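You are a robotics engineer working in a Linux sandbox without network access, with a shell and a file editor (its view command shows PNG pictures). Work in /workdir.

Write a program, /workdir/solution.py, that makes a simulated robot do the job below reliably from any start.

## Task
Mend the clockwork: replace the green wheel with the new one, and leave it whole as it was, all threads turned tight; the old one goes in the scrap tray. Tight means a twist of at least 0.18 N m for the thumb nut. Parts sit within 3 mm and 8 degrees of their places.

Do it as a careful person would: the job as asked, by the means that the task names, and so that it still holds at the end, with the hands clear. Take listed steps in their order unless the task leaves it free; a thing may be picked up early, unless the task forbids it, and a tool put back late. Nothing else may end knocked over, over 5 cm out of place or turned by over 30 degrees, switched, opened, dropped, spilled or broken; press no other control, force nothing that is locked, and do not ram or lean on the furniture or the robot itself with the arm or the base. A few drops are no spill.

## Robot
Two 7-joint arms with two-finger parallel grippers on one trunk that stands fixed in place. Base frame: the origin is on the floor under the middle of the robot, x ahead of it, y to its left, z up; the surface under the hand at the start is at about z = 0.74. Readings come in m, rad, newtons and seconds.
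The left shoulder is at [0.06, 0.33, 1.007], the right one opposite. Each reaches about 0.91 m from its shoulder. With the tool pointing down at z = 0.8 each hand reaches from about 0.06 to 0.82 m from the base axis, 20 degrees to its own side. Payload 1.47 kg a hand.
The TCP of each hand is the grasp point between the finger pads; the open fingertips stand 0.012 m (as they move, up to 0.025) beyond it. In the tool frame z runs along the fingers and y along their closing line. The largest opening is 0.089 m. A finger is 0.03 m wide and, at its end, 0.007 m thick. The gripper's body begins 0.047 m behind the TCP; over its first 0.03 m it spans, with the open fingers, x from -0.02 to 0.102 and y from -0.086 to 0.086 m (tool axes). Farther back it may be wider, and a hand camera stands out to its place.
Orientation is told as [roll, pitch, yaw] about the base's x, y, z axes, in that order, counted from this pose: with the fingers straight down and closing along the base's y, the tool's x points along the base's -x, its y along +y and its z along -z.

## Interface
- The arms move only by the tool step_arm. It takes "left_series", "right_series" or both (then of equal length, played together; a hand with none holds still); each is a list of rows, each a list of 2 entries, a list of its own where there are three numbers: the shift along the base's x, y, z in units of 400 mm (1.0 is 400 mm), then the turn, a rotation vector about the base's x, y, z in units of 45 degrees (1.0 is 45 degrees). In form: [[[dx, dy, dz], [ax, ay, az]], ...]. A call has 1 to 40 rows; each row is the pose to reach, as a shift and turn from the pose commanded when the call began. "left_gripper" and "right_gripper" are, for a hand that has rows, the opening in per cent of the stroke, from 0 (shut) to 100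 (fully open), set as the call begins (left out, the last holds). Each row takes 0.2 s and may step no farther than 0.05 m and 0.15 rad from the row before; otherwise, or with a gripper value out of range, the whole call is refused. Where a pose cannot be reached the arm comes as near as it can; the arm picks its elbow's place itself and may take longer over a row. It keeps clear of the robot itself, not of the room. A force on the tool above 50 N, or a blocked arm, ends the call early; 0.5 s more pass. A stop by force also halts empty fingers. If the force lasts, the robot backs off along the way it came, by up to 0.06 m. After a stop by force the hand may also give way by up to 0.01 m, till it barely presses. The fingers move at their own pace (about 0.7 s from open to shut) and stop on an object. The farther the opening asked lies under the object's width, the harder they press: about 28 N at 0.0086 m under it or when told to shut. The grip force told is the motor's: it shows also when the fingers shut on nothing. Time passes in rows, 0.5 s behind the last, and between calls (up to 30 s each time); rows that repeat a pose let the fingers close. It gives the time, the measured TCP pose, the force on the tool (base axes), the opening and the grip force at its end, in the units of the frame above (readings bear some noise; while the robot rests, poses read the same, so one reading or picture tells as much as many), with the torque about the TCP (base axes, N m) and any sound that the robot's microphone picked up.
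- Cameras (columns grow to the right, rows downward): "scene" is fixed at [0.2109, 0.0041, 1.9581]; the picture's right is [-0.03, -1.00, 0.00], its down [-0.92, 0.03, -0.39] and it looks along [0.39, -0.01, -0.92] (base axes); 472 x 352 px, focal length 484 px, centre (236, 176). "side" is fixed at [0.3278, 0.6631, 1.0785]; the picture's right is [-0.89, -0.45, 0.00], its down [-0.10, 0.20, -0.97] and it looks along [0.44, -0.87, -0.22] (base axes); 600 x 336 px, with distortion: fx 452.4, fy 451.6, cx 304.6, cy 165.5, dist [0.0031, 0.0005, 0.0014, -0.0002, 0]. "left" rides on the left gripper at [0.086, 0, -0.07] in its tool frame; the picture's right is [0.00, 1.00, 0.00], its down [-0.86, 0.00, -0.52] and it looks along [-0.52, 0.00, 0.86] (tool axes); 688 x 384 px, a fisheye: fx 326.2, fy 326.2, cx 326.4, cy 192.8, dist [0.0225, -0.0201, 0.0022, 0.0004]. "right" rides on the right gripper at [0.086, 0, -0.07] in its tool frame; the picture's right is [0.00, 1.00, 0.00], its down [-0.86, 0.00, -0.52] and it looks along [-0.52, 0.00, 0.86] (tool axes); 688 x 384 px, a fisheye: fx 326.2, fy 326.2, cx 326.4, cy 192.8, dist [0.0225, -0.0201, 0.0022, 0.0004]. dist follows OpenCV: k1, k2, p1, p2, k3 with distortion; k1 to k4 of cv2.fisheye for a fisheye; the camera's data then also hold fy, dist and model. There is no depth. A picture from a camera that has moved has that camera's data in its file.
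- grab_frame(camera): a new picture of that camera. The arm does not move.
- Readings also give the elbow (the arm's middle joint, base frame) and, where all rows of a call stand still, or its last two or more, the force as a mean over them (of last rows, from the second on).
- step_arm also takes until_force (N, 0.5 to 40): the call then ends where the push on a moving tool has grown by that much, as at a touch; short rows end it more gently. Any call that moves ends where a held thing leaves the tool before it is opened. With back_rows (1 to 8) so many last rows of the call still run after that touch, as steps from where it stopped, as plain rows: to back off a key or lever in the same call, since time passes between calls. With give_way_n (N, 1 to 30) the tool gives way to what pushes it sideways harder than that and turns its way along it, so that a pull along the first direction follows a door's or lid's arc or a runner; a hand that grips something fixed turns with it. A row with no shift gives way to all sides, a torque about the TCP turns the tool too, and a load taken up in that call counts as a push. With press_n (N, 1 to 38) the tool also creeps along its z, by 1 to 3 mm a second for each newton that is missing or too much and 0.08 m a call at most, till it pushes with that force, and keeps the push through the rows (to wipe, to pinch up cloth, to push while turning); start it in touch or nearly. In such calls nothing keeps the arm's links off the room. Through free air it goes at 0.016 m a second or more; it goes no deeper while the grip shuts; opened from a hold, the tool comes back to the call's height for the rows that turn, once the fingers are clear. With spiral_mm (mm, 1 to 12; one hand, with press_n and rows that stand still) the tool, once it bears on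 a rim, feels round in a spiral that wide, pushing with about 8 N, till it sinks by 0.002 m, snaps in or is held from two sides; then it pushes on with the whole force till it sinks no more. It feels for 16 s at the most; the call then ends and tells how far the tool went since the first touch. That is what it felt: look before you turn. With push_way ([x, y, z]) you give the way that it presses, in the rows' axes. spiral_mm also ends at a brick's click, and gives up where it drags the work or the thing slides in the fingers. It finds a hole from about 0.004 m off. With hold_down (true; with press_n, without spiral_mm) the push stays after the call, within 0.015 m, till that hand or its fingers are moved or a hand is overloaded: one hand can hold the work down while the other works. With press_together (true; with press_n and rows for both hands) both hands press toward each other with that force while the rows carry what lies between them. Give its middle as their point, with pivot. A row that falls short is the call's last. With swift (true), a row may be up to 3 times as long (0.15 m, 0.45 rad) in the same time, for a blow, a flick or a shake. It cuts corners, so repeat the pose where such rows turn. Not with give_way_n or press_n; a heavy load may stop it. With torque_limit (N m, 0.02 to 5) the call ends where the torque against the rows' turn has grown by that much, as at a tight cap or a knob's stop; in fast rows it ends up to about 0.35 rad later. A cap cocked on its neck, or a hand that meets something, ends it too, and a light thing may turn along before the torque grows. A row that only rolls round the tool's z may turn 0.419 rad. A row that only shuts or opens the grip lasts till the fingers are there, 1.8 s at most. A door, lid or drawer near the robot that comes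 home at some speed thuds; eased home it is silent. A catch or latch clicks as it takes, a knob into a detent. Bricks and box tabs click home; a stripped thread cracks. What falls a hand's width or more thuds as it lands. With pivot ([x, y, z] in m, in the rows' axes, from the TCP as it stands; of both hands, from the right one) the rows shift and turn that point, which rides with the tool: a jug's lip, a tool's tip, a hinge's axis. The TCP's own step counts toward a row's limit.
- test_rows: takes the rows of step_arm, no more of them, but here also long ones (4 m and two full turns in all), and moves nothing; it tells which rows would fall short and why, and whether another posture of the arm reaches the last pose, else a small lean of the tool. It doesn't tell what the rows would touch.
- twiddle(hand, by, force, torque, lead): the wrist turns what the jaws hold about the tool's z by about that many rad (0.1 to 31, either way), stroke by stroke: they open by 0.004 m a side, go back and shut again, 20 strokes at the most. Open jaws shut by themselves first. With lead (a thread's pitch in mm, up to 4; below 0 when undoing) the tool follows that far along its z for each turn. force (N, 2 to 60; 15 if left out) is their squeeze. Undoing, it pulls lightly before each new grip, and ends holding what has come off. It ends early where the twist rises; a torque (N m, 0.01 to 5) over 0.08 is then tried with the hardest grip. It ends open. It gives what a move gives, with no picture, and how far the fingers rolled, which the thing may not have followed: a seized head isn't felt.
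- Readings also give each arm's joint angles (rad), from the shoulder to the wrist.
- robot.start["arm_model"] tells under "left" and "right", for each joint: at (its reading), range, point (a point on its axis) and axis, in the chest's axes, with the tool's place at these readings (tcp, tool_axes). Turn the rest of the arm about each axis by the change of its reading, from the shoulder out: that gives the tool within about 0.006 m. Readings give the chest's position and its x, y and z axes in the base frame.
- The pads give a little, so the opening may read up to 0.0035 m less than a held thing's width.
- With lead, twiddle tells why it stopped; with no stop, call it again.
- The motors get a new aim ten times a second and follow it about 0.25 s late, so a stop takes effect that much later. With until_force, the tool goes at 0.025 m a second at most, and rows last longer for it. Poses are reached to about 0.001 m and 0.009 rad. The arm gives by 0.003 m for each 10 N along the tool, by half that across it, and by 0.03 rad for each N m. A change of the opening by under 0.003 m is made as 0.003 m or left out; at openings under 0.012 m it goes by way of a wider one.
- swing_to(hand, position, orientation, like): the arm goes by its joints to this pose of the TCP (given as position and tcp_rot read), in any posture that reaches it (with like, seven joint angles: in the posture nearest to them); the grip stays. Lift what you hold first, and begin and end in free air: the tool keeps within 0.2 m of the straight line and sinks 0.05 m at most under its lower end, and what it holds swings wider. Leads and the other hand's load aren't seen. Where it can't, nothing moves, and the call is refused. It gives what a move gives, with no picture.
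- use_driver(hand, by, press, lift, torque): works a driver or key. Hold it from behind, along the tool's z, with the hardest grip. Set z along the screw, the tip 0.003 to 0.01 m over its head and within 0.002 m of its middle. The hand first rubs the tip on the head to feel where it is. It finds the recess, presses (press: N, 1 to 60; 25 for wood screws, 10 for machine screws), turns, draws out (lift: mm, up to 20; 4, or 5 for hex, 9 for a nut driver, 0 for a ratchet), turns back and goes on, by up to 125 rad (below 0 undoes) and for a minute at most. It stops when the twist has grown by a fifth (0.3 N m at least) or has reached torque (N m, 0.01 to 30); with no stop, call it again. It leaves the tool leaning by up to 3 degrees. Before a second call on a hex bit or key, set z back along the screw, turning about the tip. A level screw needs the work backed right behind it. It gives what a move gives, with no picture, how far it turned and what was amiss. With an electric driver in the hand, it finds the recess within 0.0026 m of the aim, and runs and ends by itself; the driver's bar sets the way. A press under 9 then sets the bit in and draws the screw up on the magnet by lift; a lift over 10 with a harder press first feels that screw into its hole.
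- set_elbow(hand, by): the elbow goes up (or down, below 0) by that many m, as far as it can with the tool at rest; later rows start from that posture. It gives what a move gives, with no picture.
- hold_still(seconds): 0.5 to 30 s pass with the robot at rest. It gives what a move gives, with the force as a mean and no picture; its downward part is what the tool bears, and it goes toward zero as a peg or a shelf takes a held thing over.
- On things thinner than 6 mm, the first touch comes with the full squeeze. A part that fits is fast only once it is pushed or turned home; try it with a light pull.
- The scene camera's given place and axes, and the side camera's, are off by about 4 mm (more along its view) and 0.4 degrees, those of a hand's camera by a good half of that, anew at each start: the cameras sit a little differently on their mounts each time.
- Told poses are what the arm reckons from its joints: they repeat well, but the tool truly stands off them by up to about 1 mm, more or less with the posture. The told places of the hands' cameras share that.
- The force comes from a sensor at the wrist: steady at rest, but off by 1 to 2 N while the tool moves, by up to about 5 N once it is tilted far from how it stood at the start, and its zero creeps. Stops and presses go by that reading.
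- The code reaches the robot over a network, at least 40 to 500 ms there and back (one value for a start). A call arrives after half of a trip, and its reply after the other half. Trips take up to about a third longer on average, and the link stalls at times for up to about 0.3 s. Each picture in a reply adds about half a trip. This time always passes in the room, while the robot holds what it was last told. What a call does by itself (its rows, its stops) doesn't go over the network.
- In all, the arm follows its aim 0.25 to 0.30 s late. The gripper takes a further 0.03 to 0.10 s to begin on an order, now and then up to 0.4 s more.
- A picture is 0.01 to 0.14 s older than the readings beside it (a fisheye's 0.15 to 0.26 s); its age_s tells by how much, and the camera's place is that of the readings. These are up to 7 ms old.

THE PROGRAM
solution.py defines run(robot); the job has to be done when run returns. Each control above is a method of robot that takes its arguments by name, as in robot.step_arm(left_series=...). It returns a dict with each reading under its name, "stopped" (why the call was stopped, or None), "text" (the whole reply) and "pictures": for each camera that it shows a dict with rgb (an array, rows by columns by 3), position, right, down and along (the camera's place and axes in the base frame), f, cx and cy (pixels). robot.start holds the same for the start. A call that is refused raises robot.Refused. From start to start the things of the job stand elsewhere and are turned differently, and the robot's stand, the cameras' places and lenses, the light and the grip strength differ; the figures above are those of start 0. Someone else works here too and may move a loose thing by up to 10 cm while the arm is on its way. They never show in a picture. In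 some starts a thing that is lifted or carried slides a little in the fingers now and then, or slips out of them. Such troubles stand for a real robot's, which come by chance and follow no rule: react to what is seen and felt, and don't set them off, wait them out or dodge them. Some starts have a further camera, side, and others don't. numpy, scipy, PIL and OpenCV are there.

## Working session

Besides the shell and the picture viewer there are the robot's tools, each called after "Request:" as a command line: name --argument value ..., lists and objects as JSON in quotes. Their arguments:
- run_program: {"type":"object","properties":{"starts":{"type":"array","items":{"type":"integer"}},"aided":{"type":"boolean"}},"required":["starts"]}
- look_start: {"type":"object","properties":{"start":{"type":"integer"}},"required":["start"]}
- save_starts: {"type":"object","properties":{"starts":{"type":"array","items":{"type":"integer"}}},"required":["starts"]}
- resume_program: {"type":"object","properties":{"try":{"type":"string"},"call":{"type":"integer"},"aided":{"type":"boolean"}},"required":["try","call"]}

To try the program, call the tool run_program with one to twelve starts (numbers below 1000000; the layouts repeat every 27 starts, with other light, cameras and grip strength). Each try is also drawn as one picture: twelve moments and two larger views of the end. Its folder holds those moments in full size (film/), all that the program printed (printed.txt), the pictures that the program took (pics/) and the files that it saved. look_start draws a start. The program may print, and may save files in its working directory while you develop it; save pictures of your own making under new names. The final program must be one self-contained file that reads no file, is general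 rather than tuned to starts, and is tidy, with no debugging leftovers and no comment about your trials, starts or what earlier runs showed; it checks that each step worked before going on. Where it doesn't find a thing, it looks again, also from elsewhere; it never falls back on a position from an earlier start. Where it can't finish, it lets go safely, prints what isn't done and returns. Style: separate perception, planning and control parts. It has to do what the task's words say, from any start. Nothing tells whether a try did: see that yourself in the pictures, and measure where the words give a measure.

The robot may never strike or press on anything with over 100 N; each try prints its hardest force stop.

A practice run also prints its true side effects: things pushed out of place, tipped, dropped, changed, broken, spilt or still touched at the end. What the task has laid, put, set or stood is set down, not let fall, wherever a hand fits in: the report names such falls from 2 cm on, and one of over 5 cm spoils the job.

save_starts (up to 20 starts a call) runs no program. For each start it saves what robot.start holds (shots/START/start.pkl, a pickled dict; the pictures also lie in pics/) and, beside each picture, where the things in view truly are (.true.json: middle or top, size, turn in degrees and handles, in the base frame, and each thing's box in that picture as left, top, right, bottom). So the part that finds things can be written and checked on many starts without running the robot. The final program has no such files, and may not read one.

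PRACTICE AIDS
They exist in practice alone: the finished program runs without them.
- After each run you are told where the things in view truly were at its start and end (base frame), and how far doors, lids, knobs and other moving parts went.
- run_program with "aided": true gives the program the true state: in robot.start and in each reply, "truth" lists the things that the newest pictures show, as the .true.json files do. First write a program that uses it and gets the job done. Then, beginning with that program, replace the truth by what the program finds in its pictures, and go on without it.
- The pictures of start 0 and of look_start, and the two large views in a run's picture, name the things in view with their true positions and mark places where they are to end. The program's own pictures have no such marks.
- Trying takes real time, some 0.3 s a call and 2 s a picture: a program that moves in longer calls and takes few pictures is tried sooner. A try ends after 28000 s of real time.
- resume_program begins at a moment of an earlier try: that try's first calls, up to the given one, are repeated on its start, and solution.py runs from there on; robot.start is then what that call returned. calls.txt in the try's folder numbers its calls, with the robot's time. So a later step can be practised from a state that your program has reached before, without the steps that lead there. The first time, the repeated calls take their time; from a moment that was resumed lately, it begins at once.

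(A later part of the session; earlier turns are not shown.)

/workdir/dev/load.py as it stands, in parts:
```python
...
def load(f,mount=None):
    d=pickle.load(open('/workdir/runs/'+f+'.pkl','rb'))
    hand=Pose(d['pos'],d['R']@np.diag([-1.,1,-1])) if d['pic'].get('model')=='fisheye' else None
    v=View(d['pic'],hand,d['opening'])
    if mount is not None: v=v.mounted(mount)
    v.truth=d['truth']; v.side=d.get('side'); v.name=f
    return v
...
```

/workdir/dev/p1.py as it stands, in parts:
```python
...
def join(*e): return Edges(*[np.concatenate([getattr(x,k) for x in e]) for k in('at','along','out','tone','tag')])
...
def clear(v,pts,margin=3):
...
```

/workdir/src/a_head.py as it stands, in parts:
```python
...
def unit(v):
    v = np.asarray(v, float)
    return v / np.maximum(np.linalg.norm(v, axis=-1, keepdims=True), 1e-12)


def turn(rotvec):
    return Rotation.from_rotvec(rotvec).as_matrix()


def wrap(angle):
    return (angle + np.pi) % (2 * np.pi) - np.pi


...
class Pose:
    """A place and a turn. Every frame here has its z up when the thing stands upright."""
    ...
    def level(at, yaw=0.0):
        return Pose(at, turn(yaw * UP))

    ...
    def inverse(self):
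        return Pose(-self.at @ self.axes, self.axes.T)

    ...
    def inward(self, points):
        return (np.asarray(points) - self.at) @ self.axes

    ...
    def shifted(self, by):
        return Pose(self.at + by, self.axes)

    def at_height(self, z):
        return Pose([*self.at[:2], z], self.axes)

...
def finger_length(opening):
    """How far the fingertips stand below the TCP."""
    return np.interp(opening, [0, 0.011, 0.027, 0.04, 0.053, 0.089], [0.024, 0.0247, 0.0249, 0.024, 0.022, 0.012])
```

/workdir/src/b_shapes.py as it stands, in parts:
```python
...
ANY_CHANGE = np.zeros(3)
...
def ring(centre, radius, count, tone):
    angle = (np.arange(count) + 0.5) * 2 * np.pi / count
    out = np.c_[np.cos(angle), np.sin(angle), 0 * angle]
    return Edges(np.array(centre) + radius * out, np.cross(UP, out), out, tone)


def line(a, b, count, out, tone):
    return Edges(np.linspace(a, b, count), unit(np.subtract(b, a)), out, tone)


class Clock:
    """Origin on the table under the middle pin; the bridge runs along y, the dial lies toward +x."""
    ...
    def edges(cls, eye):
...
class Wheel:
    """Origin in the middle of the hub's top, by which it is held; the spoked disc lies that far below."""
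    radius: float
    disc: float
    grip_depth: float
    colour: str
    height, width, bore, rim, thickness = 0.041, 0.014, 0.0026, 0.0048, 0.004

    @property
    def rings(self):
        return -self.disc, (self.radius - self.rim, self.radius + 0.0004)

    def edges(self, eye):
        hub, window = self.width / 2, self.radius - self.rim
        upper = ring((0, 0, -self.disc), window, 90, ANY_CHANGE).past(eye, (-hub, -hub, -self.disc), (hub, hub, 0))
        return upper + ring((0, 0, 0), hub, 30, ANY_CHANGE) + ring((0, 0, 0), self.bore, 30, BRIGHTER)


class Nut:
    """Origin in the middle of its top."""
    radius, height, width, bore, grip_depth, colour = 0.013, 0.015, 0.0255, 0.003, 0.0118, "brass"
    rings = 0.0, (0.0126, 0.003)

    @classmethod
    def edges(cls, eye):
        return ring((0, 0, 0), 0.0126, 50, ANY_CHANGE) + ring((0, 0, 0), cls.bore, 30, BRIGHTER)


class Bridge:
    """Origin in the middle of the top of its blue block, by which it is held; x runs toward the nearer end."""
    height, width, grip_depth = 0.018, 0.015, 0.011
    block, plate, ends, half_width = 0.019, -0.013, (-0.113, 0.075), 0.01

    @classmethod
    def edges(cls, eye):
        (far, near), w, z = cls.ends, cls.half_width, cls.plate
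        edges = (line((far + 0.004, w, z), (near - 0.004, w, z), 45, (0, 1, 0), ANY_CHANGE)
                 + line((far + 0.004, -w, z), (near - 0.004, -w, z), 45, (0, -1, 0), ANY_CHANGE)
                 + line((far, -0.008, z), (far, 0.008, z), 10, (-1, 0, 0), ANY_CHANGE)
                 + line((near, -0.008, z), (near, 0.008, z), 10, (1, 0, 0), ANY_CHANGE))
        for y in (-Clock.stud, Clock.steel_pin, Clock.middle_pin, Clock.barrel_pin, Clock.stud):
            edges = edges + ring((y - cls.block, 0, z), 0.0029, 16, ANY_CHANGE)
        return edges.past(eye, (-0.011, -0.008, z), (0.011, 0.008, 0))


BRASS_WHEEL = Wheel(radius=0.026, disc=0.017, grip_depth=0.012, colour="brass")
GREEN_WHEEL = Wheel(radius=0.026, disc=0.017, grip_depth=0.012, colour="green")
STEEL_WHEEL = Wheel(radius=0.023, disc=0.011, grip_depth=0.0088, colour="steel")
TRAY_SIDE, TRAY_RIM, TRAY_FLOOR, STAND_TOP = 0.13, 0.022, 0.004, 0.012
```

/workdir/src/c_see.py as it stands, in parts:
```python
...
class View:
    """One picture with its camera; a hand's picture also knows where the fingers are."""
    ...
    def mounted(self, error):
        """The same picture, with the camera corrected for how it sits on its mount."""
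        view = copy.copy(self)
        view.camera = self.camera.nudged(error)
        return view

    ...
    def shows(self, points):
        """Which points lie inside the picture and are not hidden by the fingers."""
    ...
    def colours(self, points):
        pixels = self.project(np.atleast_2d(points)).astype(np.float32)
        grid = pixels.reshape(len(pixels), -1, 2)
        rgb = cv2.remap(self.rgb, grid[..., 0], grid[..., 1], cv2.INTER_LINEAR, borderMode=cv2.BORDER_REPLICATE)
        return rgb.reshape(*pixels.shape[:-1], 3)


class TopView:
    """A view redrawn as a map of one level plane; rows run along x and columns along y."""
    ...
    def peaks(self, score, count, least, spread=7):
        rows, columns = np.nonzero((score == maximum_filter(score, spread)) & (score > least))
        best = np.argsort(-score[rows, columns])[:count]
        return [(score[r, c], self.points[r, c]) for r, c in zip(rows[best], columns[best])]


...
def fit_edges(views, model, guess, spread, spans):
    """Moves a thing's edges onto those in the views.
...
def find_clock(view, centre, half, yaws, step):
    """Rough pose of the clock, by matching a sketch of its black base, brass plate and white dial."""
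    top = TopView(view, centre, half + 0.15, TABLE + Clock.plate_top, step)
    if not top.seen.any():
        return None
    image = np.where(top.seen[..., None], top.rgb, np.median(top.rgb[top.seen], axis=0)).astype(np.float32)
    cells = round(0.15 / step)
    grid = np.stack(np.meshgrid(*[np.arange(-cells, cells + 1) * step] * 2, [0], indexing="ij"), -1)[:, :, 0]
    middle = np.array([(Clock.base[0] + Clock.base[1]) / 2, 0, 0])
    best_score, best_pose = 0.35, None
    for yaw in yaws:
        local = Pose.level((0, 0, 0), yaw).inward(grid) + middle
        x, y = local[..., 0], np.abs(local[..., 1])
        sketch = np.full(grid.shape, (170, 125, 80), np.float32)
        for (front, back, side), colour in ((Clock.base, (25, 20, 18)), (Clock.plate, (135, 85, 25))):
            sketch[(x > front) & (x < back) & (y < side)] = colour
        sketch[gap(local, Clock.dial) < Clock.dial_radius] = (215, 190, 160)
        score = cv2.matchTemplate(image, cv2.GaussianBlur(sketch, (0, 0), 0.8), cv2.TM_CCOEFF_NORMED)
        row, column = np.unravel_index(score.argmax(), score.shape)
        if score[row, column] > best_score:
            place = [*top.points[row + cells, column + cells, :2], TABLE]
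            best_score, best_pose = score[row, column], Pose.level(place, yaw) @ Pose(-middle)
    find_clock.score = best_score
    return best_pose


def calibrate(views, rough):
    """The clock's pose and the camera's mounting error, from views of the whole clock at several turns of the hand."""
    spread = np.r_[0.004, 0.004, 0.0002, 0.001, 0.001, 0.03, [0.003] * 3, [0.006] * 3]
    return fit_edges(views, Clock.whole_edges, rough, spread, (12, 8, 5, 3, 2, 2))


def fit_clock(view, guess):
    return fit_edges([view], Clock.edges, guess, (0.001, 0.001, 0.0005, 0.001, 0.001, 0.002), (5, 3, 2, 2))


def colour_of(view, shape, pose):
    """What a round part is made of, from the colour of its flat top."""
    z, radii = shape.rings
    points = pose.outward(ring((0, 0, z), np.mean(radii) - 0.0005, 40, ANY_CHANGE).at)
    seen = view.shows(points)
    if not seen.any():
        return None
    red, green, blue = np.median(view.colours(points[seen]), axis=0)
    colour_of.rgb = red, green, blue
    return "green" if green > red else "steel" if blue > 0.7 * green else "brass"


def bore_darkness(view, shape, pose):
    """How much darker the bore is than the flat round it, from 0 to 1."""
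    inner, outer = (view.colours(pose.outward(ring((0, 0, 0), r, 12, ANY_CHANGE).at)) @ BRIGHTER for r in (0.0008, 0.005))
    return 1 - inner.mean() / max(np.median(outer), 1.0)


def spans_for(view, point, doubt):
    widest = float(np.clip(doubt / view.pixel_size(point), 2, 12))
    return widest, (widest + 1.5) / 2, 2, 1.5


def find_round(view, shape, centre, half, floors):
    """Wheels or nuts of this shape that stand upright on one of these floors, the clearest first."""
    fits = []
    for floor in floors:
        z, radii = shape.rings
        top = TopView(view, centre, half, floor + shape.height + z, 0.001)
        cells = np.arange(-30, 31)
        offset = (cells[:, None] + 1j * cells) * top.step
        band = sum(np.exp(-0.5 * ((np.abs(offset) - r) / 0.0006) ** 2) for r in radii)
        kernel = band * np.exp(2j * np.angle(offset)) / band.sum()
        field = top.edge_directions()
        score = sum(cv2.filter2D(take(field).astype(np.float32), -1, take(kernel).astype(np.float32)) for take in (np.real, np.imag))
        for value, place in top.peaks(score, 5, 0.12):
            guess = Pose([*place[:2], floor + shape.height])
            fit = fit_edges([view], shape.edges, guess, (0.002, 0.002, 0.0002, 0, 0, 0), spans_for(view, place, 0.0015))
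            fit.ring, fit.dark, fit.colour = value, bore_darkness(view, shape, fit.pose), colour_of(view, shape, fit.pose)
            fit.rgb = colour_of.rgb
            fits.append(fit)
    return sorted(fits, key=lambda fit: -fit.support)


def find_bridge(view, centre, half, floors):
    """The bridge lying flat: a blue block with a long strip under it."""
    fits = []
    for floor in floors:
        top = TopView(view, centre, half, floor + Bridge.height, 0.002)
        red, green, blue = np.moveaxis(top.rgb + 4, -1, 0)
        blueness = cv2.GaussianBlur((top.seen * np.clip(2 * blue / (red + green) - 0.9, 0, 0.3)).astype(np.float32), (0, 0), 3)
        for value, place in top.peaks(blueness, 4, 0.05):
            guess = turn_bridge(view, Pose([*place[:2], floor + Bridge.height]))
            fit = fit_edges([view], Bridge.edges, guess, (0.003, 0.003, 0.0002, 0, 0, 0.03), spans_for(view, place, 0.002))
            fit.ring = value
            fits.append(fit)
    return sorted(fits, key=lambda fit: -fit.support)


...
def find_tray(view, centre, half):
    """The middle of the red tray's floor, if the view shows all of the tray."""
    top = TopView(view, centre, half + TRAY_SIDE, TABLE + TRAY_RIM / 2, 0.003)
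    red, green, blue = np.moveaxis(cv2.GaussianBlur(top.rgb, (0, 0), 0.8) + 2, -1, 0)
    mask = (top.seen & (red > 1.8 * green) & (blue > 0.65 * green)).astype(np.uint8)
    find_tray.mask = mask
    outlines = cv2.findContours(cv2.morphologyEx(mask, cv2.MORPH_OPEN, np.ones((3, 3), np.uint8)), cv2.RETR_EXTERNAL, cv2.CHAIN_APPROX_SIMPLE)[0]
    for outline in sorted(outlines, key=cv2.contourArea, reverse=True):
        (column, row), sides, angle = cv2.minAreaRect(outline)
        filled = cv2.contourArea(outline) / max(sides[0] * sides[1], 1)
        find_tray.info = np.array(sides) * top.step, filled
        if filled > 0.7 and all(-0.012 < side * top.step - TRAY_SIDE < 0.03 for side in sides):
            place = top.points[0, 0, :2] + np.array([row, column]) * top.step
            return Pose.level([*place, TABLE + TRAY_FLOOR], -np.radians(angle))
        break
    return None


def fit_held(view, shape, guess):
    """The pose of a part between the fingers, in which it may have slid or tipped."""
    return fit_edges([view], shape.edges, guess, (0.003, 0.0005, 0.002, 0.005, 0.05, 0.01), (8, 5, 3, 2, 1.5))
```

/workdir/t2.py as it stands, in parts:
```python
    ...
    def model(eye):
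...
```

```bash
cd /workdir; python3 - <<'E'
s=open('src/c_see.py').read()
s=s.replace("    find_clock.score = best_score\n","")
a=s.index("def colour_of"); b=s.index("def bore_darkness")
s=s[:a]+'''def is_green(rgb):
    return rgb[..., 1] > 1.05 * rgb[..., 0]


def rim_is_green(view, shape, pose):
    z, radii = shape.rings
    points = pose.outward(ring((0, 0, z), np.mean(radii), 40, ANY_CHANGE).at)
    return is_green(view.colours(points[view.shows(points)])).mean() > 0.5


'''+s[b:]
a=s.index("        for value, place in top.peaks(score, 5"); b=s.index("def find_bridge")
s=s[:a]+'''        for place in top.peaks(score, 6, 0.3):
            guess = Pose([*place[:2], floor + shape.height])
            fit = fit_edges([view], shape.edges, guess, (0.002, 0.002, 0.0002, 0, 0, 0), spans_for(view, place, 0.0015))
            if (fit.support > 0.62 and fit.count > 0.7 * len(shape.edges(UP).at) and bore_darkness(view, shape, fit.pose) > 0.45
                    and rim_is_green(view, shape, fit.pose) == shape.green):
                fits.append(fit)
    return distinct(fits)


'''+s[b:]
s=s.replace('''def find_round(''','''def distinct(fits):
    """The poses of the fits, without those that a better one at the same place explains."""
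    poses = []
    for fit in sorted(fits, key=lambda fit: -fit.support):
        if all(gap(fit.pose.at, pose.at) > 0.022 for pose in poses):
            poses.append(fit.pose)
    return poses


def find_round(''')
s=s.replace("for value, place in top.peaks(blueness","for place in top.peaks(blueness")
s=s.replace('''            fit.ring = value
            fits.append(fit)
    return sorted(fits, key=lambda fit: -fit.support)
''','''            if fit.support > 0.55 and fit.count > 80:
                fits.append(fit)
    return distinct(fits)
''')
s=s.replace("return [(score[r, c], self.points[r, c]) for r, c in zip(rows[best], columns[best])]","return self.points[rows[best], columns[best]]")
s=s.replace("    find_tray.mask = mask\n","").replace("        find_tray.info = np.array(sides) * top.step, filled\n","").replace("filled > 0.7 and all(-0.012 <","filled > 0.6 and all(-0.02 <").replace("-np.radians(angle))\n        break\n","-np.radians(angle))\n")
s+='''def fit_on_pin(view, shape, seat, highest):
    """The pose of a part somewhere up the pin or stud of its seat."""
    fits = [fit_edges([view], shape.edges, seat.shifted(rise * UP), (0.0004, 0.0004, 0.002, 0, 0, 0.004), (4, 3, 2, 1.5))
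            for rise in np.arange(0, highest + 1e-4, 0.002)]
    return max(fits, key=lambda fit: fit.support)


def green_in(view, tray):
    """Whether the green wheel shows inside the tray."""
    top = TopView(view, tray.at, TRAY_SIDE / 2 - 0.01, tray.at[2] + 0.02, 0.002)
    return (is_green(top.rgb) & top.seen).sum() * top.step ** 2 > 0.0003


class Clutter:
    """How far from bare the table looks round a place: anything that stands on it shows by its edges."""

    def __init__(self, view, centre):
        top = TopView(view, centre, 0.34, TABLE, 0.002)
        seen = top.seen.astype(np.float32)[..., None]
        smooth = cv2.GaussianBlur(top.rgb * seen, (0, 0), 2) / np.maximum(cv2.GaussianBlur(seen, (0, 0), 2), 1e-3)[..., None]
        slope = np.linalg.norm(np.gradient(np.log(smooth + 0.1 * view.level), axis=(0, 1)), axis=(0, 3))
        self.top, self.map = top, np.where(top.seen, slope, 0.3).astype(np.float32)

    def within(self, radius):
        """A function that gives the worst clutter within the radius of each place."""
        size = 2 * round(radius / self.top.step) + 1
        worst = cv2.dilate(self.map, cv2.getStructuringElement(cv2.MORPH_ELLIPSE, (size, size)))

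        def at(places):
            cells = np.round((places - self.top.points[0, 0])[..., :2] / self.top.step).astype(int)
            return worst[tuple(np.clip(cells, 0, len(worst) - 1).T)]
        return at


'''
open('src/c_see.py','w').write(s)
s=open('src/b_shapes.py').read()
s=s.replace("    colour: str\n","    green: bool = False\n").replace(', colour="brass")',')').replace(', colour="steel")',')').replace('colour="green"','green=True')
s=s.replace('''bore, grip_depth, colour = 0.013, 0.015, 0.0255, 0.003, 0.0118, "brass"
''','''bore, grip_depth, green = 0.013, 0.015, 0.0255, 0.003, 0.0118, False
    pitch, thread, travel = 0.001, 0.006, Clock.stud_top - Clock.bridge_top
    outline = np.zeros((1, 3))
''')
s=s.replace('''rim, thickness = 0.041, 0.014, 0.0026, 0.0048, 0.004
''','''rim = 0.041, 0.014, 0.0026, 0.0048
    travel = Clock.pin_top - Clock.plate_top
    outline = np.zeros((1, 3))
''')
s=s.replace('''    height, width, grip_depth = 0.018, 0.015, 0.011
''','''    radius, height, width, grip_depth, travel = 0.012, 0.018, 0.015, 0.011, 0.016
''').replace('''(-0.113, 0.075), 0.01
''','''(-0.113, 0.075), 0.01
    outline = np.linspace((ends[0], 0, 0), (ends[1], 0, 0), 11)
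''')
open('src/b_shapes.py','w').write(s)
E
cat > src/d_plan.py <<'E'
# ======================================================================== planning

CARRY_HEIGHT = TABLE + Clock.nut_top + 0.007
ENOUGH_SLACK = 0.015
FINGER_ROOM = 0.016


@dataclass(eq=False)
class Part:
    """A part of the job: its seat in the clock's frame, whether it is on that seat, and where it was last seen."""
    name: str
    shape: object
    seat: Pose
    seated: bool = True
    pose: Pose = None


def list_parts():
    hub = Clock.plate_top + Wheel.height
    block = Pose.level((0, Bridge.block, Clock.bridge_top - Bridge.plate), np.pi / 2)
    return (Part("left thumb nut", Nut, Pose((0, Clock.stud, Clock.nut_top))),
            Part("right thumb nut", Nut, Pose((0, -Clock.stud, Clock.nut_top))),
            Part("bridge", Bridge, block),
            Part("steel wheel", STEEL_WHEEL, Pose((0, Clock.steel_pin, hub))),
            Part("green wheel", GREEN_WHEEL, Pose((0, Clock.middle_pin, hub))),
            Part("new wheel", BRASS_WHEEL, Pose((0, Clock.middle_pin, hub)), seated=False))


class Reach:
    """What one arm can reach, from the lengths of its links."""

    def __init__(self, model, chest):
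        shoulder, _, _, elbow, wrist, _, _ = np.array(model["point"])
        offset = wrist - model["tcp"]
        tool_z = np.array(model["tool_axes"])[2]
        self.shoulder = shoulder + chest
        self.length = np.linalg.norm(elbow - shoulder) + np.linalg.norm(wrist - elbow)
        self.wrist_back = abs(offset @ tool_z)
        self.wrist_aside = np.linalg.norm(np.cross(offset, tool_z))
        self.sign = np.sign(self.shoulder[1])

    def slack(self, hand):
        """How much farther the arm could stretch with the hand in this pose."""
        x, y, z = hand.inward(self.shoulder)
        return self.length - np.hypot(np.hypot(x, y) - self.wrist_aside, z - self.wrist_back)

    def slack_over(self, place):
        return self.slack(Pose([*place[:2], TABLE + 0.15]))

    def outward(self, place):
        return unit((place - self.shoulder) * (1, 1, 0))

    def drawn_in(self, hand):
        """The pose, moved toward the shoulder as far as it takes to reach it."""
        while self.slack(hand) < ENOUGH_SLACK and gap(hand.at, self.shoulder) > 0.3:
            hand = hand.shifted(-0.005 * self.outward(hand.at))
        return hand

    def vantage(self, place, height, swing):
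        """A pose from which the hand's camera, at that height over the table, looks down on the place."""
        axes = turn(self.sign * swing * UP)
        ahead = 0.086 - 0.33 * height
        return self.drawn_in(Pose([*(place + ahead * axes[:, 0])[:2], TABLE + height - 0.07], axes))


def grip_offset(shape):
    """Where a part's origin lies in the hand's frame when it is held as it should be."""
    return Pose((0, 0, shape.grip_depth - finger_length(shape.width)))


def obstacles(clock, parts):
    """The clock and the parts that lie about, as rows of x, y, top and radius."""
    front, back, side = Clock.base
    rows = [(*clock.outward((x, y, Clock.dial[2])), 0.015)
            for x in np.linspace(front + 0.012, back - 0.012, 8) for y in np.linspace(0.012 - side, side - 0.012, 10)]
    rows += [(*clock.outward((0, y, Clock.nut_top)), 0.014) for y in np.linspace(-Clock.stud, Clock.stud, 9)]
    for part in parts:
        if part.pose is not None and not part.seated:
            rows += [(*point, part.shape.radius) for point in part.pose.outward(part.shape.outline)]
    return np.array(rows)


def hand_clearance(hand, opening, things):
    """The least level distance from the fingers, the gripper's body and the camera to things as high as they are."""
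    tip = -finger_length(opening)
    bulges = [(x, side * (opening / 2 + y), z, radius) for side in (1, -1)
              for x, y, z, radius in ((0.009, 0.005, tip, 0.008), (-0.009, 0.005, tip, 0.008), (0, 0.025, tip + 0.034, 0.018))]
    bulges = np.array(bulges + [(0, 0.06, 0.047, 0.026), (0, -0.06, 0.047, 0.026), (-0.075, 0, 0.047, 0.035)])
    points = hand.outward(bulges[:, :3])[:, None]
    distance = gap(points, things) - bulges[:, 3:] - things[:, 3]
    return np.where(things[:, 2] > points[..., 2] - 0.004, distance, 1.0).min()


def plan_grip(reach, shape, pose, things):
    """The hand's pose for taking a loose part or setting it down: clear of other things, the wrist at ease."""
    if shape is Bridge:
        yaws = pose.yaw + np.array([0, np.pi])
    else:
        yaws = reach.sign * (np.pi / 2 + np.arange(-5, 9) * 0.22)

    def merit(hand):
        swing = (reach.sign * hand.yaw) % (2 * np.pi)
        room = min(hand_clearance(hand, shape.width + FINGER_ROOM, things), 0.015)
        return room - 0.002 * abs(swing - np.pi / 2) - (not 0.25 < swing < 5.6)

    return max((Pose.level(pose.at, yaw) @ grip_offset(shape).inverse() for yaw in yaws), key=merit)


def plan_parking(shape, near, clock, reaches, clutter, things):
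    """A pose on bare table in front of the clock, close to a place and in easy reach of these arms."""
    clutter_at = clutter.within(shape.radius + 0.018)
    best_cost, best_pose = np.inf, None
    for x in np.arange(-0.18, -0.095, 0.01):
        for y in np.arange(-0.24, 0.241, 0.015):
            pose = clock @ Pose.level((x, y, shape.height), np.pi / 2)
            points = pose.outward(shape.outline)
            room = (gap(points[:, None], things) - things[:, 3]).min() - shape.radius
            slack = min(reach.slack_over(pose.at) for reach in reaches)
            cost = (gap(pose.at, near) + 10 * max(clutter_at(points).max() - 0.035, 0)
                    + 20 * max(0.04 - room, 0) + 30 * max(0.03 - slack, 0))
            if cost < best_cost:
                best_cost, best_pose = cost, pose
    return best_pose.at_height(TABLE + shape.height)


def plan_scrapping(reach, tray, shape, yaw):
    """The old wheel's pose in the tray; at the end of the arm's reach, on the near side and leaning a little."""
    outward = reach.outward(tray.at)
    for inset, lean in ((0, 0), (0.012, 0), (0.012, 0.07), (0.012, 0.14), (0.018, 0.22), (0.022, 0.32)):
        foot = Pose(tray.at - inset * outward, turn(lean * np.cross(outward, UP) * -1))
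        pose = foot @ Pose.level((0, 0, shape.height), yaw)
        if reach.slack(pose.shifted(0.06 * UP)) > ENOUGH_SLACK:
            break
    return pose


def search_pattern(step):
    """Level offsets to try a part at: the aim itself, then two rings round it."""
    rings = [ring((0, 0, 0), k * step, 6 * k, ANY_CHANGE).at for k in (1, 2)]
    return np.vstack([np.zeros((2, 3)), *rings])


E
cat > src/e_control.py <<'E'
# ======================================================================== control

class Mishap(Exception):
    """A step did not go as planned; it may be tried again."""


class Link:
    """The robot, with its latest readings."""

    def __init__(self, robot):
        self.robot = robot
        self.readings = robot.start

    def call(self, control, **arguments):
        """Runs a control and gives the reason why it stopped early, if it did."""
        try:
            self.readings = getattr(self.robot, control)(**arguments)
        except self.robot.Refused as refusal:
            raise Mishap(f"{control} was refused: {refusal}") from refusal
        return self.readings["stopped"]

    def picture(self, camera):
        return self.robot.grab_frame(camera=camera)["pictures"][camera]


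class Hand:
    """One arm with its gripper and camera. The hand's frame has z up the fingers and y along their closing line."""
    STROKE, ROLL_LIMIT = 0.089, 2.72
    EASY_POSTURE = [0.8, -0.25, -0.35, 2.1, -0.08, 1.3, -2.4]

    def __init__(self, link, side):
        self.link, self.side = link, side
        self.reach = Reach(link.readings["arm_model"][side], np.array(link.readings["chest position"]))
        self.sign = self.reach.sign
        self.rest_pose = Pose.level((0.36, self.sign * 0.36, TABLE + 0.28), self.sign * 0.6)
        self.mount = np.zeros(6)
        self.clock = None
        self.load = None
        self.held = None

    def read(self, name):
        return self.link.readings[f"{self.side}_{name}"]

    @property
    def pose(self):
        return Pose(self.read("position"), Rotation.from_euler("xyz", self.read("tcp_rot")).as_matrix())

    def look(self):
        return View(self.link.picture(self.side), self.pose, self.read("opening")).mounted(self.mount)

    def glide(self, shift=(0, 0, 0), rotvec=(0, 0, 0), stride=0.04, sweep=0.14, rest=0, opening=None, **options):
        """A straight shift and turn from the commanded pose. Gives the reason why it stopped early, if it did."""
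        count = int(np.clip(np.ceil(max(np.linalg.norm(shift) / stride, np.linalg.norm(rotvec) / sweep)), 1, 40 - rest))
        whole = np.array([np.divide(shift, 0.4), np.divide(rotvec, np.pi / 4)])
        options[f"{self.side}_series"] = [(whole * min(k / count, 1)).tolist() for k in range(1, count + rest + 1)]
        if opening is not None:
            options[f"{self.side}_gripper"] = min(100 * opening / self.STROKE, 100)
        stopped = self.link.call("step_arm", **options)
        if self.load is not None and not self.holds(self.load.shape):
            part, self.load = self.load, None
            part.pose = Pose.level(self.pose.at)
            raise Mishap(f"the {part.name} slipped out of the fingers")
        return stopped

    def holds(self, shape):
        return abs(self.read("opening") - shape.width) < 0.003

    def roll(self, angle, rise=0.0, **options):
        """Turns the hand about the upright, counter-clockwise seen from above."""
        return self.glide(rise * UP, angle * UP, sweep=0.4, **options)

    def room_to_roll(self, way):
        """How far the wrist can still roll that way (1 or -1), as a signed angle."""
        return way * self.ROLL_LIMIT - self.sign * self.read("joint angles")[6]

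    def swing_toward(self, yaw):
        """The roll that brings the hand to a yaw without passing the end of the wrist's range."""
        joint = self.read("joint angles")[6]
        now = joint + 2.95 + wrap(self.sign * self.pose.yaw - joint - 2.95)
        return self.sign * ((self.sign * yaw + 0.3) % (2 * np.pi) - 0.3 - now)

    def move(self, target, **options):
        """Goes straight to a pose through free air."""
        angle = self.swing_toward(target.yaw)
        stopped = self.roll(angle) if abs(angle) > 1.2 else None
        here = self.pose
        stopped = stopped or self.glide(target.at - here.at, Rotation.from_matrix(target.axes @ here.axes.T).as_rotvec(), **options)
        if stopped or np.linalg.norm(self.pose.at - target.at) > 0.01:
            raise Mishap(f"the {self.side} hand did not get to its goal ({stopped or 'out of reach'})")

    def travel(self, target, **options):
        """Goes up, across above everything on the table, and down to a pose."""
        below = finger_length(0) + 0.005 if self.load is None else self.load.shape.height - self.held.at[2]
        z = CARRY_HEIGHT + below
        if gap(self.pose.at, target.at) > 0.015 or abs(self.swing_toward(target.yaw)) > 0.2:
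            if self.pose.at[2] < z - 0.002:
                self.move(self.reach.drawn_in(self.pose.at_height(z)), stride=0.025)
            if target.at[2] < z - 0.002:
                self.move(self.reach.drawn_in(target.at_height(z)))
        self.move(target, stride=0.03, rest=2, **options)

    def settle(self, target):
        """Corrects the last fraction of a millimetre."""
        for gain in (1.0, 0.8, 0.7, 0.6):
            here = self.pose
            shift, rotvec = target.at - here.at, Rotation.from_matrix(target.axes @ here.axes.T).as_rotvec()
            if gap(target.at, here.at) < 0.0003 and abs(shift[2]) < 0.0007 and np.linalg.norm(rotvec) < 0.004:
                return
            self.glide(gain * shift, gain * rotvec, stride=0.01)

    def feel_to(self, z, force, stride=0.004):
        """Goes straight up or down to a height; says whether it met something on the way."""
        return bool(self.glide((z - self.pose.at[2]) * UP, stride=stride, until_force=force))

    def open_for(self, shape):
        self.load = None
        self.glide(opening=shape.width + FINGER_ROOM * 0.75)

    def shut_on(self, part):
        self.glide(opening=0)
        if not self.holds(part.shape):
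            self.glide(opening=max(self.read("opening"), part.shape.width) + FINGER_ROOM / 2)
            raise Mishap(f"the fingers did not close on the {part.name}")

    def twist_tight(self, torque):
        """Turns a nut on with the hardest grip; says whether the twist reached the torque. Ends open."""
        stopped = self.link.call("twiddle", hand=self.side, by=9.0, force=60, torque=torque, lead=1000 * Nut.pitch)
        return "rose to the torque" in (stopped or "")

    def unwind(self):
        """Brings the arm to its resting place in an easy posture."""
        try:
            self.link.call("swing_to", hand=self.side, position=self.rest_pose.at.tolist(),
                           orientation=[0.0, 0.0, float(self.rest_pose.yaw)], like=self.EASY_POSTURE)
        except Mishap:
            self.retire()

    def retire(self):
        if np.linalg.norm(self.pose.at - self.rest_pose.at) > 0.02:
            self.travel(self.rest_pose)


E
cat > src/f_job.py <<'E'
# ======================================================================== the job

class Job:
    """Takes the clock apart down to the green wheel and builds it up again, checking every step."""
    TIGHT = 0.3
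    PLACES_TO_SEARCH = ((-0.08, 0.17), (-0.12, -0.08), (0.03, 0.3), (-0.12, 0.34), (0.03, -0.22), (0.0, 0.0), (0.12, 0.15))

    def __init__(self, robot):
        self.link = Link(robot)
        self.hands = [Hand(self.link, side) for side in ("left", "right")]
        self.parts = list_parts()
        self.clock = None
        self.tray = None

    def steps(self):
        left_nut, right_nut, bridge, steel, green, new = self.parts
        steps = [("find the clock", self.prepare, ()), ("find the new wheel", self.search, (new,))]
        steps += [(f"take off the {part.name}", self.lay_aside, (part,)) for part in (left_nut, right_nut, bridge, steel)]
        steps += [("put the green wheel in the scrap tray", self.scrap, (green,))]
        steps += [(f"fit the {part.name}", self.install, (part,)) for part in (new, steel, bridge, left_nut, right_nut)]
        return steps + [("see that the green wheel is still in the scrap tray", self.scrap, (green,))]

    def run(self):
        steps = self.steps()
        while steps and self.attempt(*steps[0]):
            steps.pop(0)
        for hand in self.hands:
            self.attempt(f"clear the {hand.side} hand", hand.retire, ())
        print("Not done: " + "; ".join(step[0] for step in steps) + "." if steps else "The clockwork is mended.")

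    def attempt(self, label, step, arguments):
        for _ in range(6):
            try:
                step(*arguments)
                return True
            except Mishap as mishap:
                print(f"Could not {label} yet: {mishap}.")
                self.recover()
        return False

    def recover(self):
        """Empties the hands safely and lifts them clear."""
        for hand in self.hands:
            for action in (self.unload, self.lift_clear):
                try:
                    action(hand)
                except Mishap as mishap:
                    print(f"While making safe: {mishap}.")

    def unload(self, hand):
        part = hand.load
        if part is None:
            return
        if part.seated:
            hand.open_for(part.shape)
        else:
            self.lift_clear(hand)
            self.set_down(hand, self.parking_for(part, hand.pose.at, [hand]))

    def lift_clear(self, hand):
        z = CARRY_HEIGHT + 0.055
        if hand.load is None and hand.read("gripper_force") > 5 and hand.read("opening") > 0.003:
            hand.glide(opening=hand.read("opening") + FINGER_ROOM / 2)
        if hand.pose.at[2] < z - 0.005:
            hand.feel_to(z, 10)

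    # ---------------------------------------------------------------- choosing hands

    def use(self, hand):
        for other in self.hands:
            if other is not hand:
                other.retire()
        return hand

    def nearest_hand(self, place):
        return max(self.hands, key=lambda hand: hand.reach.slack_over(place))

    def hand_for(self, source, goal):
        """A hand that reaches both places, or else the one nearest to the goal."""
        def slack(hand):
            return min(hand.reach.slack_over(place) for place in (source, goal))
        hand = max(self.hands, key=slack)
        return hand if slack(hand) > ENOUGH_SLACK else self.nearest_hand(goal)

    def others(self, part):
        return obstacles(self.clock, [other for other in self.parts if other is not part])

    # ---------------------------------------------------------------- looking

    def prepare(self):
        for hand in self.hands:
            hand.unwind()
        self.clock = self.spot_clock()
        for hand in sorted(self.hands, key=lambda hand: hand.reach.slack_over(self.clock.at)):
            self.measure_clock(self.use(hand))

    def spot_clock(self):
        def views():
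            yield View(self.link.picture("scene"))
            for hand in self.hands:
                self.use(hand).travel(hand.reach.vantage(np.array([0.6, hand.sign * 0.1, TABLE]), 0.36, 0.4))
                yield hand.look()

        for view in views():
            clock = find_clock(view, (0.6, 0), 0.4, np.radians(np.arange(-180, 180, 6)), 0.004)
            if clock is not None:
                return clock
        raise Mishap("the clock is not in sight")

    def measure_clock(self, hand):
        """Views the whole clock at four turns of the wrist, which also tells how this hand's camera is mounted."""
        hand.mount, views = np.zeros(6), []
        for swing in (0.4, 1.9, 3.4, 4.9):
            post = hand.reach.drawn_in(Pose.level(self.clock.at + 0.16 * UP, hand.sign * swing))
            hand.travel(post, opening=Hand.STROKE)
            views.append(hand.look())
        rough = find_clock(views[0], self.clock.at, 0.04, self.clock.yaw + np.radians(np.arange(-9, 9.1, 1.5)), 0.002)
        fit = calibrate(views, rough or self.clock)
        if fit.support < 0.55:
            raise Mishap("the clock's edges do not match")
        hand.mount, hand.clock, self.clock = fit.mount, fit.pose, fit.pose

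    def seat_in(self, view, hand, part):
        """The part's seat as this view shows it; for a round part, turned so that the fingers close across the bridge."""
        fit = fit_clock(view, hand.clock)
        if fit.support < 0.45:
            raise Mishap("the clock is not where it was")
        return self.seat_of(hand, part, fit.pose)

    def seat_of(self, hand, part, clock=None):
        clock = clock or hand.clock
        seat = clock @ part.seat
        return Pose.level(seat.at, seat.yaw if part.shape is Bridge else clock.yaw + hand.sign * np.pi / 2)

    def overviews(self, first):
        """Views from high over a place, then over the rest of the work area, then all again from another side."""
        places = [self.clock.outward((x, y, 0)) for x, y in self.PLACES_TO_SEARCH]
        for swing in (0.5, 2.0):
            for place in ([] if first is None else [first.at]) + places:
                hand = self.use(self.nearest_hand(place))
                hand.travel(hand.reach.vantage(place, 0.3, swing), opening=Hand.STROKE)
                yield hand.look(), place

    def recognise(self, view, part, centre, half):
        """The loose part's pose in this view, or None."""
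        floors = [TABLE, TABLE + STAND_TOP, TABLE + Clock.plate_top] + [TABLE + TRAY_FLOOR] * (part.shape is GREEN_WHEEL)
        found = find_bridge(view, centre, half, floors) if part.shape is Bridge else find_round(view, part.shape, centre, half, floors)
        twins = [other.pose.at for other in self.parts if other is not part and other.shape is part.shape and not other.seated]
        found = [pose for pose in found if all(gap(pose.at, twin) > 0.012 for twin in twins)]
        return min(found, key=lambda pose: gap(pose.at, centre), default=None)

    def search(self, part):
        for view, place in self.overviews(part.pose):
            pose = self.recognise(view, part, place, 0.2)
            if pose is not None:
                part.pose = pose
                return
        raise Mishap(f"the {part.name} is not in sight")

    def search_tray(self):
        """Finds the tray and gives the view that shows it."""
        first = self.tray or find_tray(View(self.link.picture("scene")), self.clock.at, 0.35)
        for view, place in self.overviews(first):
            tray = find_tray(view, place, 0.2)
            if tray is not None:
                self.tray = tray
                return view
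        raise Mishap("the scrap tray is not in sight")

    def survey_table(self, hand):
        centre = self.clock.outward((-0.14, 0, 0))
        self.use(hand).travel(hand.reach.vantage(centre, 0.32, 0.25), opening=Hand.STROKE)
        self.clutter = Clutter(hand.look(), centre)

    def parking_for(self, part, near, hands):
        return plan_parking(part.shape, near, self.clock, [hand.reach for hand in hands], self.clutter, self.others(part))

    def check_load(self, hand):
        """Measures how the part sits in the fingers, and gives the view."""
        view = hand.look()
        fit = fit_held(view, hand.load.shape, hand.pose @ hand.held)
        if fit.support > 0.45:
            hand.held = hand.pose.inverse() @ fit.pose
        return view

    # ---------------------------------------------------------------- taking and setting down

    def close_on(self, hand, part, grip):
        """Comes down round a part from just above it and grips it."""
        hand.settle(grip.at_height(hand.pose.at[2]))
        if hand.feel_to(grip.at[2], 4) and hand.pose.at[2] > grip.at[2] + 0.0015:
            raise Mishap(f"the fingers met something over the {part.name}")
        hand.settle(grip)
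        hand.shut_on(part)

    def take_hold(self, hand, part):
        hand.load, hand.held = part, grip_offset(part.shape)

    def take_loose(self, hand, part):
        """Picks a part up from where it stands; says no where it has turned out to lie beyond this hand."""
        for _ in range(4):
            if hand.reach.slack_over(part.pose.at) < ENOUGH_SLACK and hand is not self.nearest_hand(part.pose.at):
                return False
            grip = plan_grip(hand.reach, part.shape, part.pose, self.others(part))
            self.use(hand).travel(hand.reach.drawn_in(grip.shifted(0.06 * UP)), opening=part.shape.width + FINGER_ROOM)
            seen = self.recognise(hand.look(), part, part.pose.at, 0.12)
            if seen is None:
                self.search(part)
                continue
            moved, part.pose = gap(seen.at, part.pose.at), seen
            if moved < 0.008:
                if part.shape is not Bridge:
                    seen = Pose.level(seen.at, grip.yaw)
                elif abs(wrap(seen.yaw - grip.yaw)) > np.pi / 2:
                    grip = grip @ Pose.level((0, 0, 0), np.pi)
                    raise NotImplementedError
                self.close_on(hand, part, seen @ grip_offset(part.shape).inverse())
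                self.take_hold(hand, part)
                hand.feel_to(hand.pose.at[2] + 0.03, 10)
                return True
        raise Mishap(f"the {part.name} is never where it was seen")
E
echo
```

```text
(no output)
```

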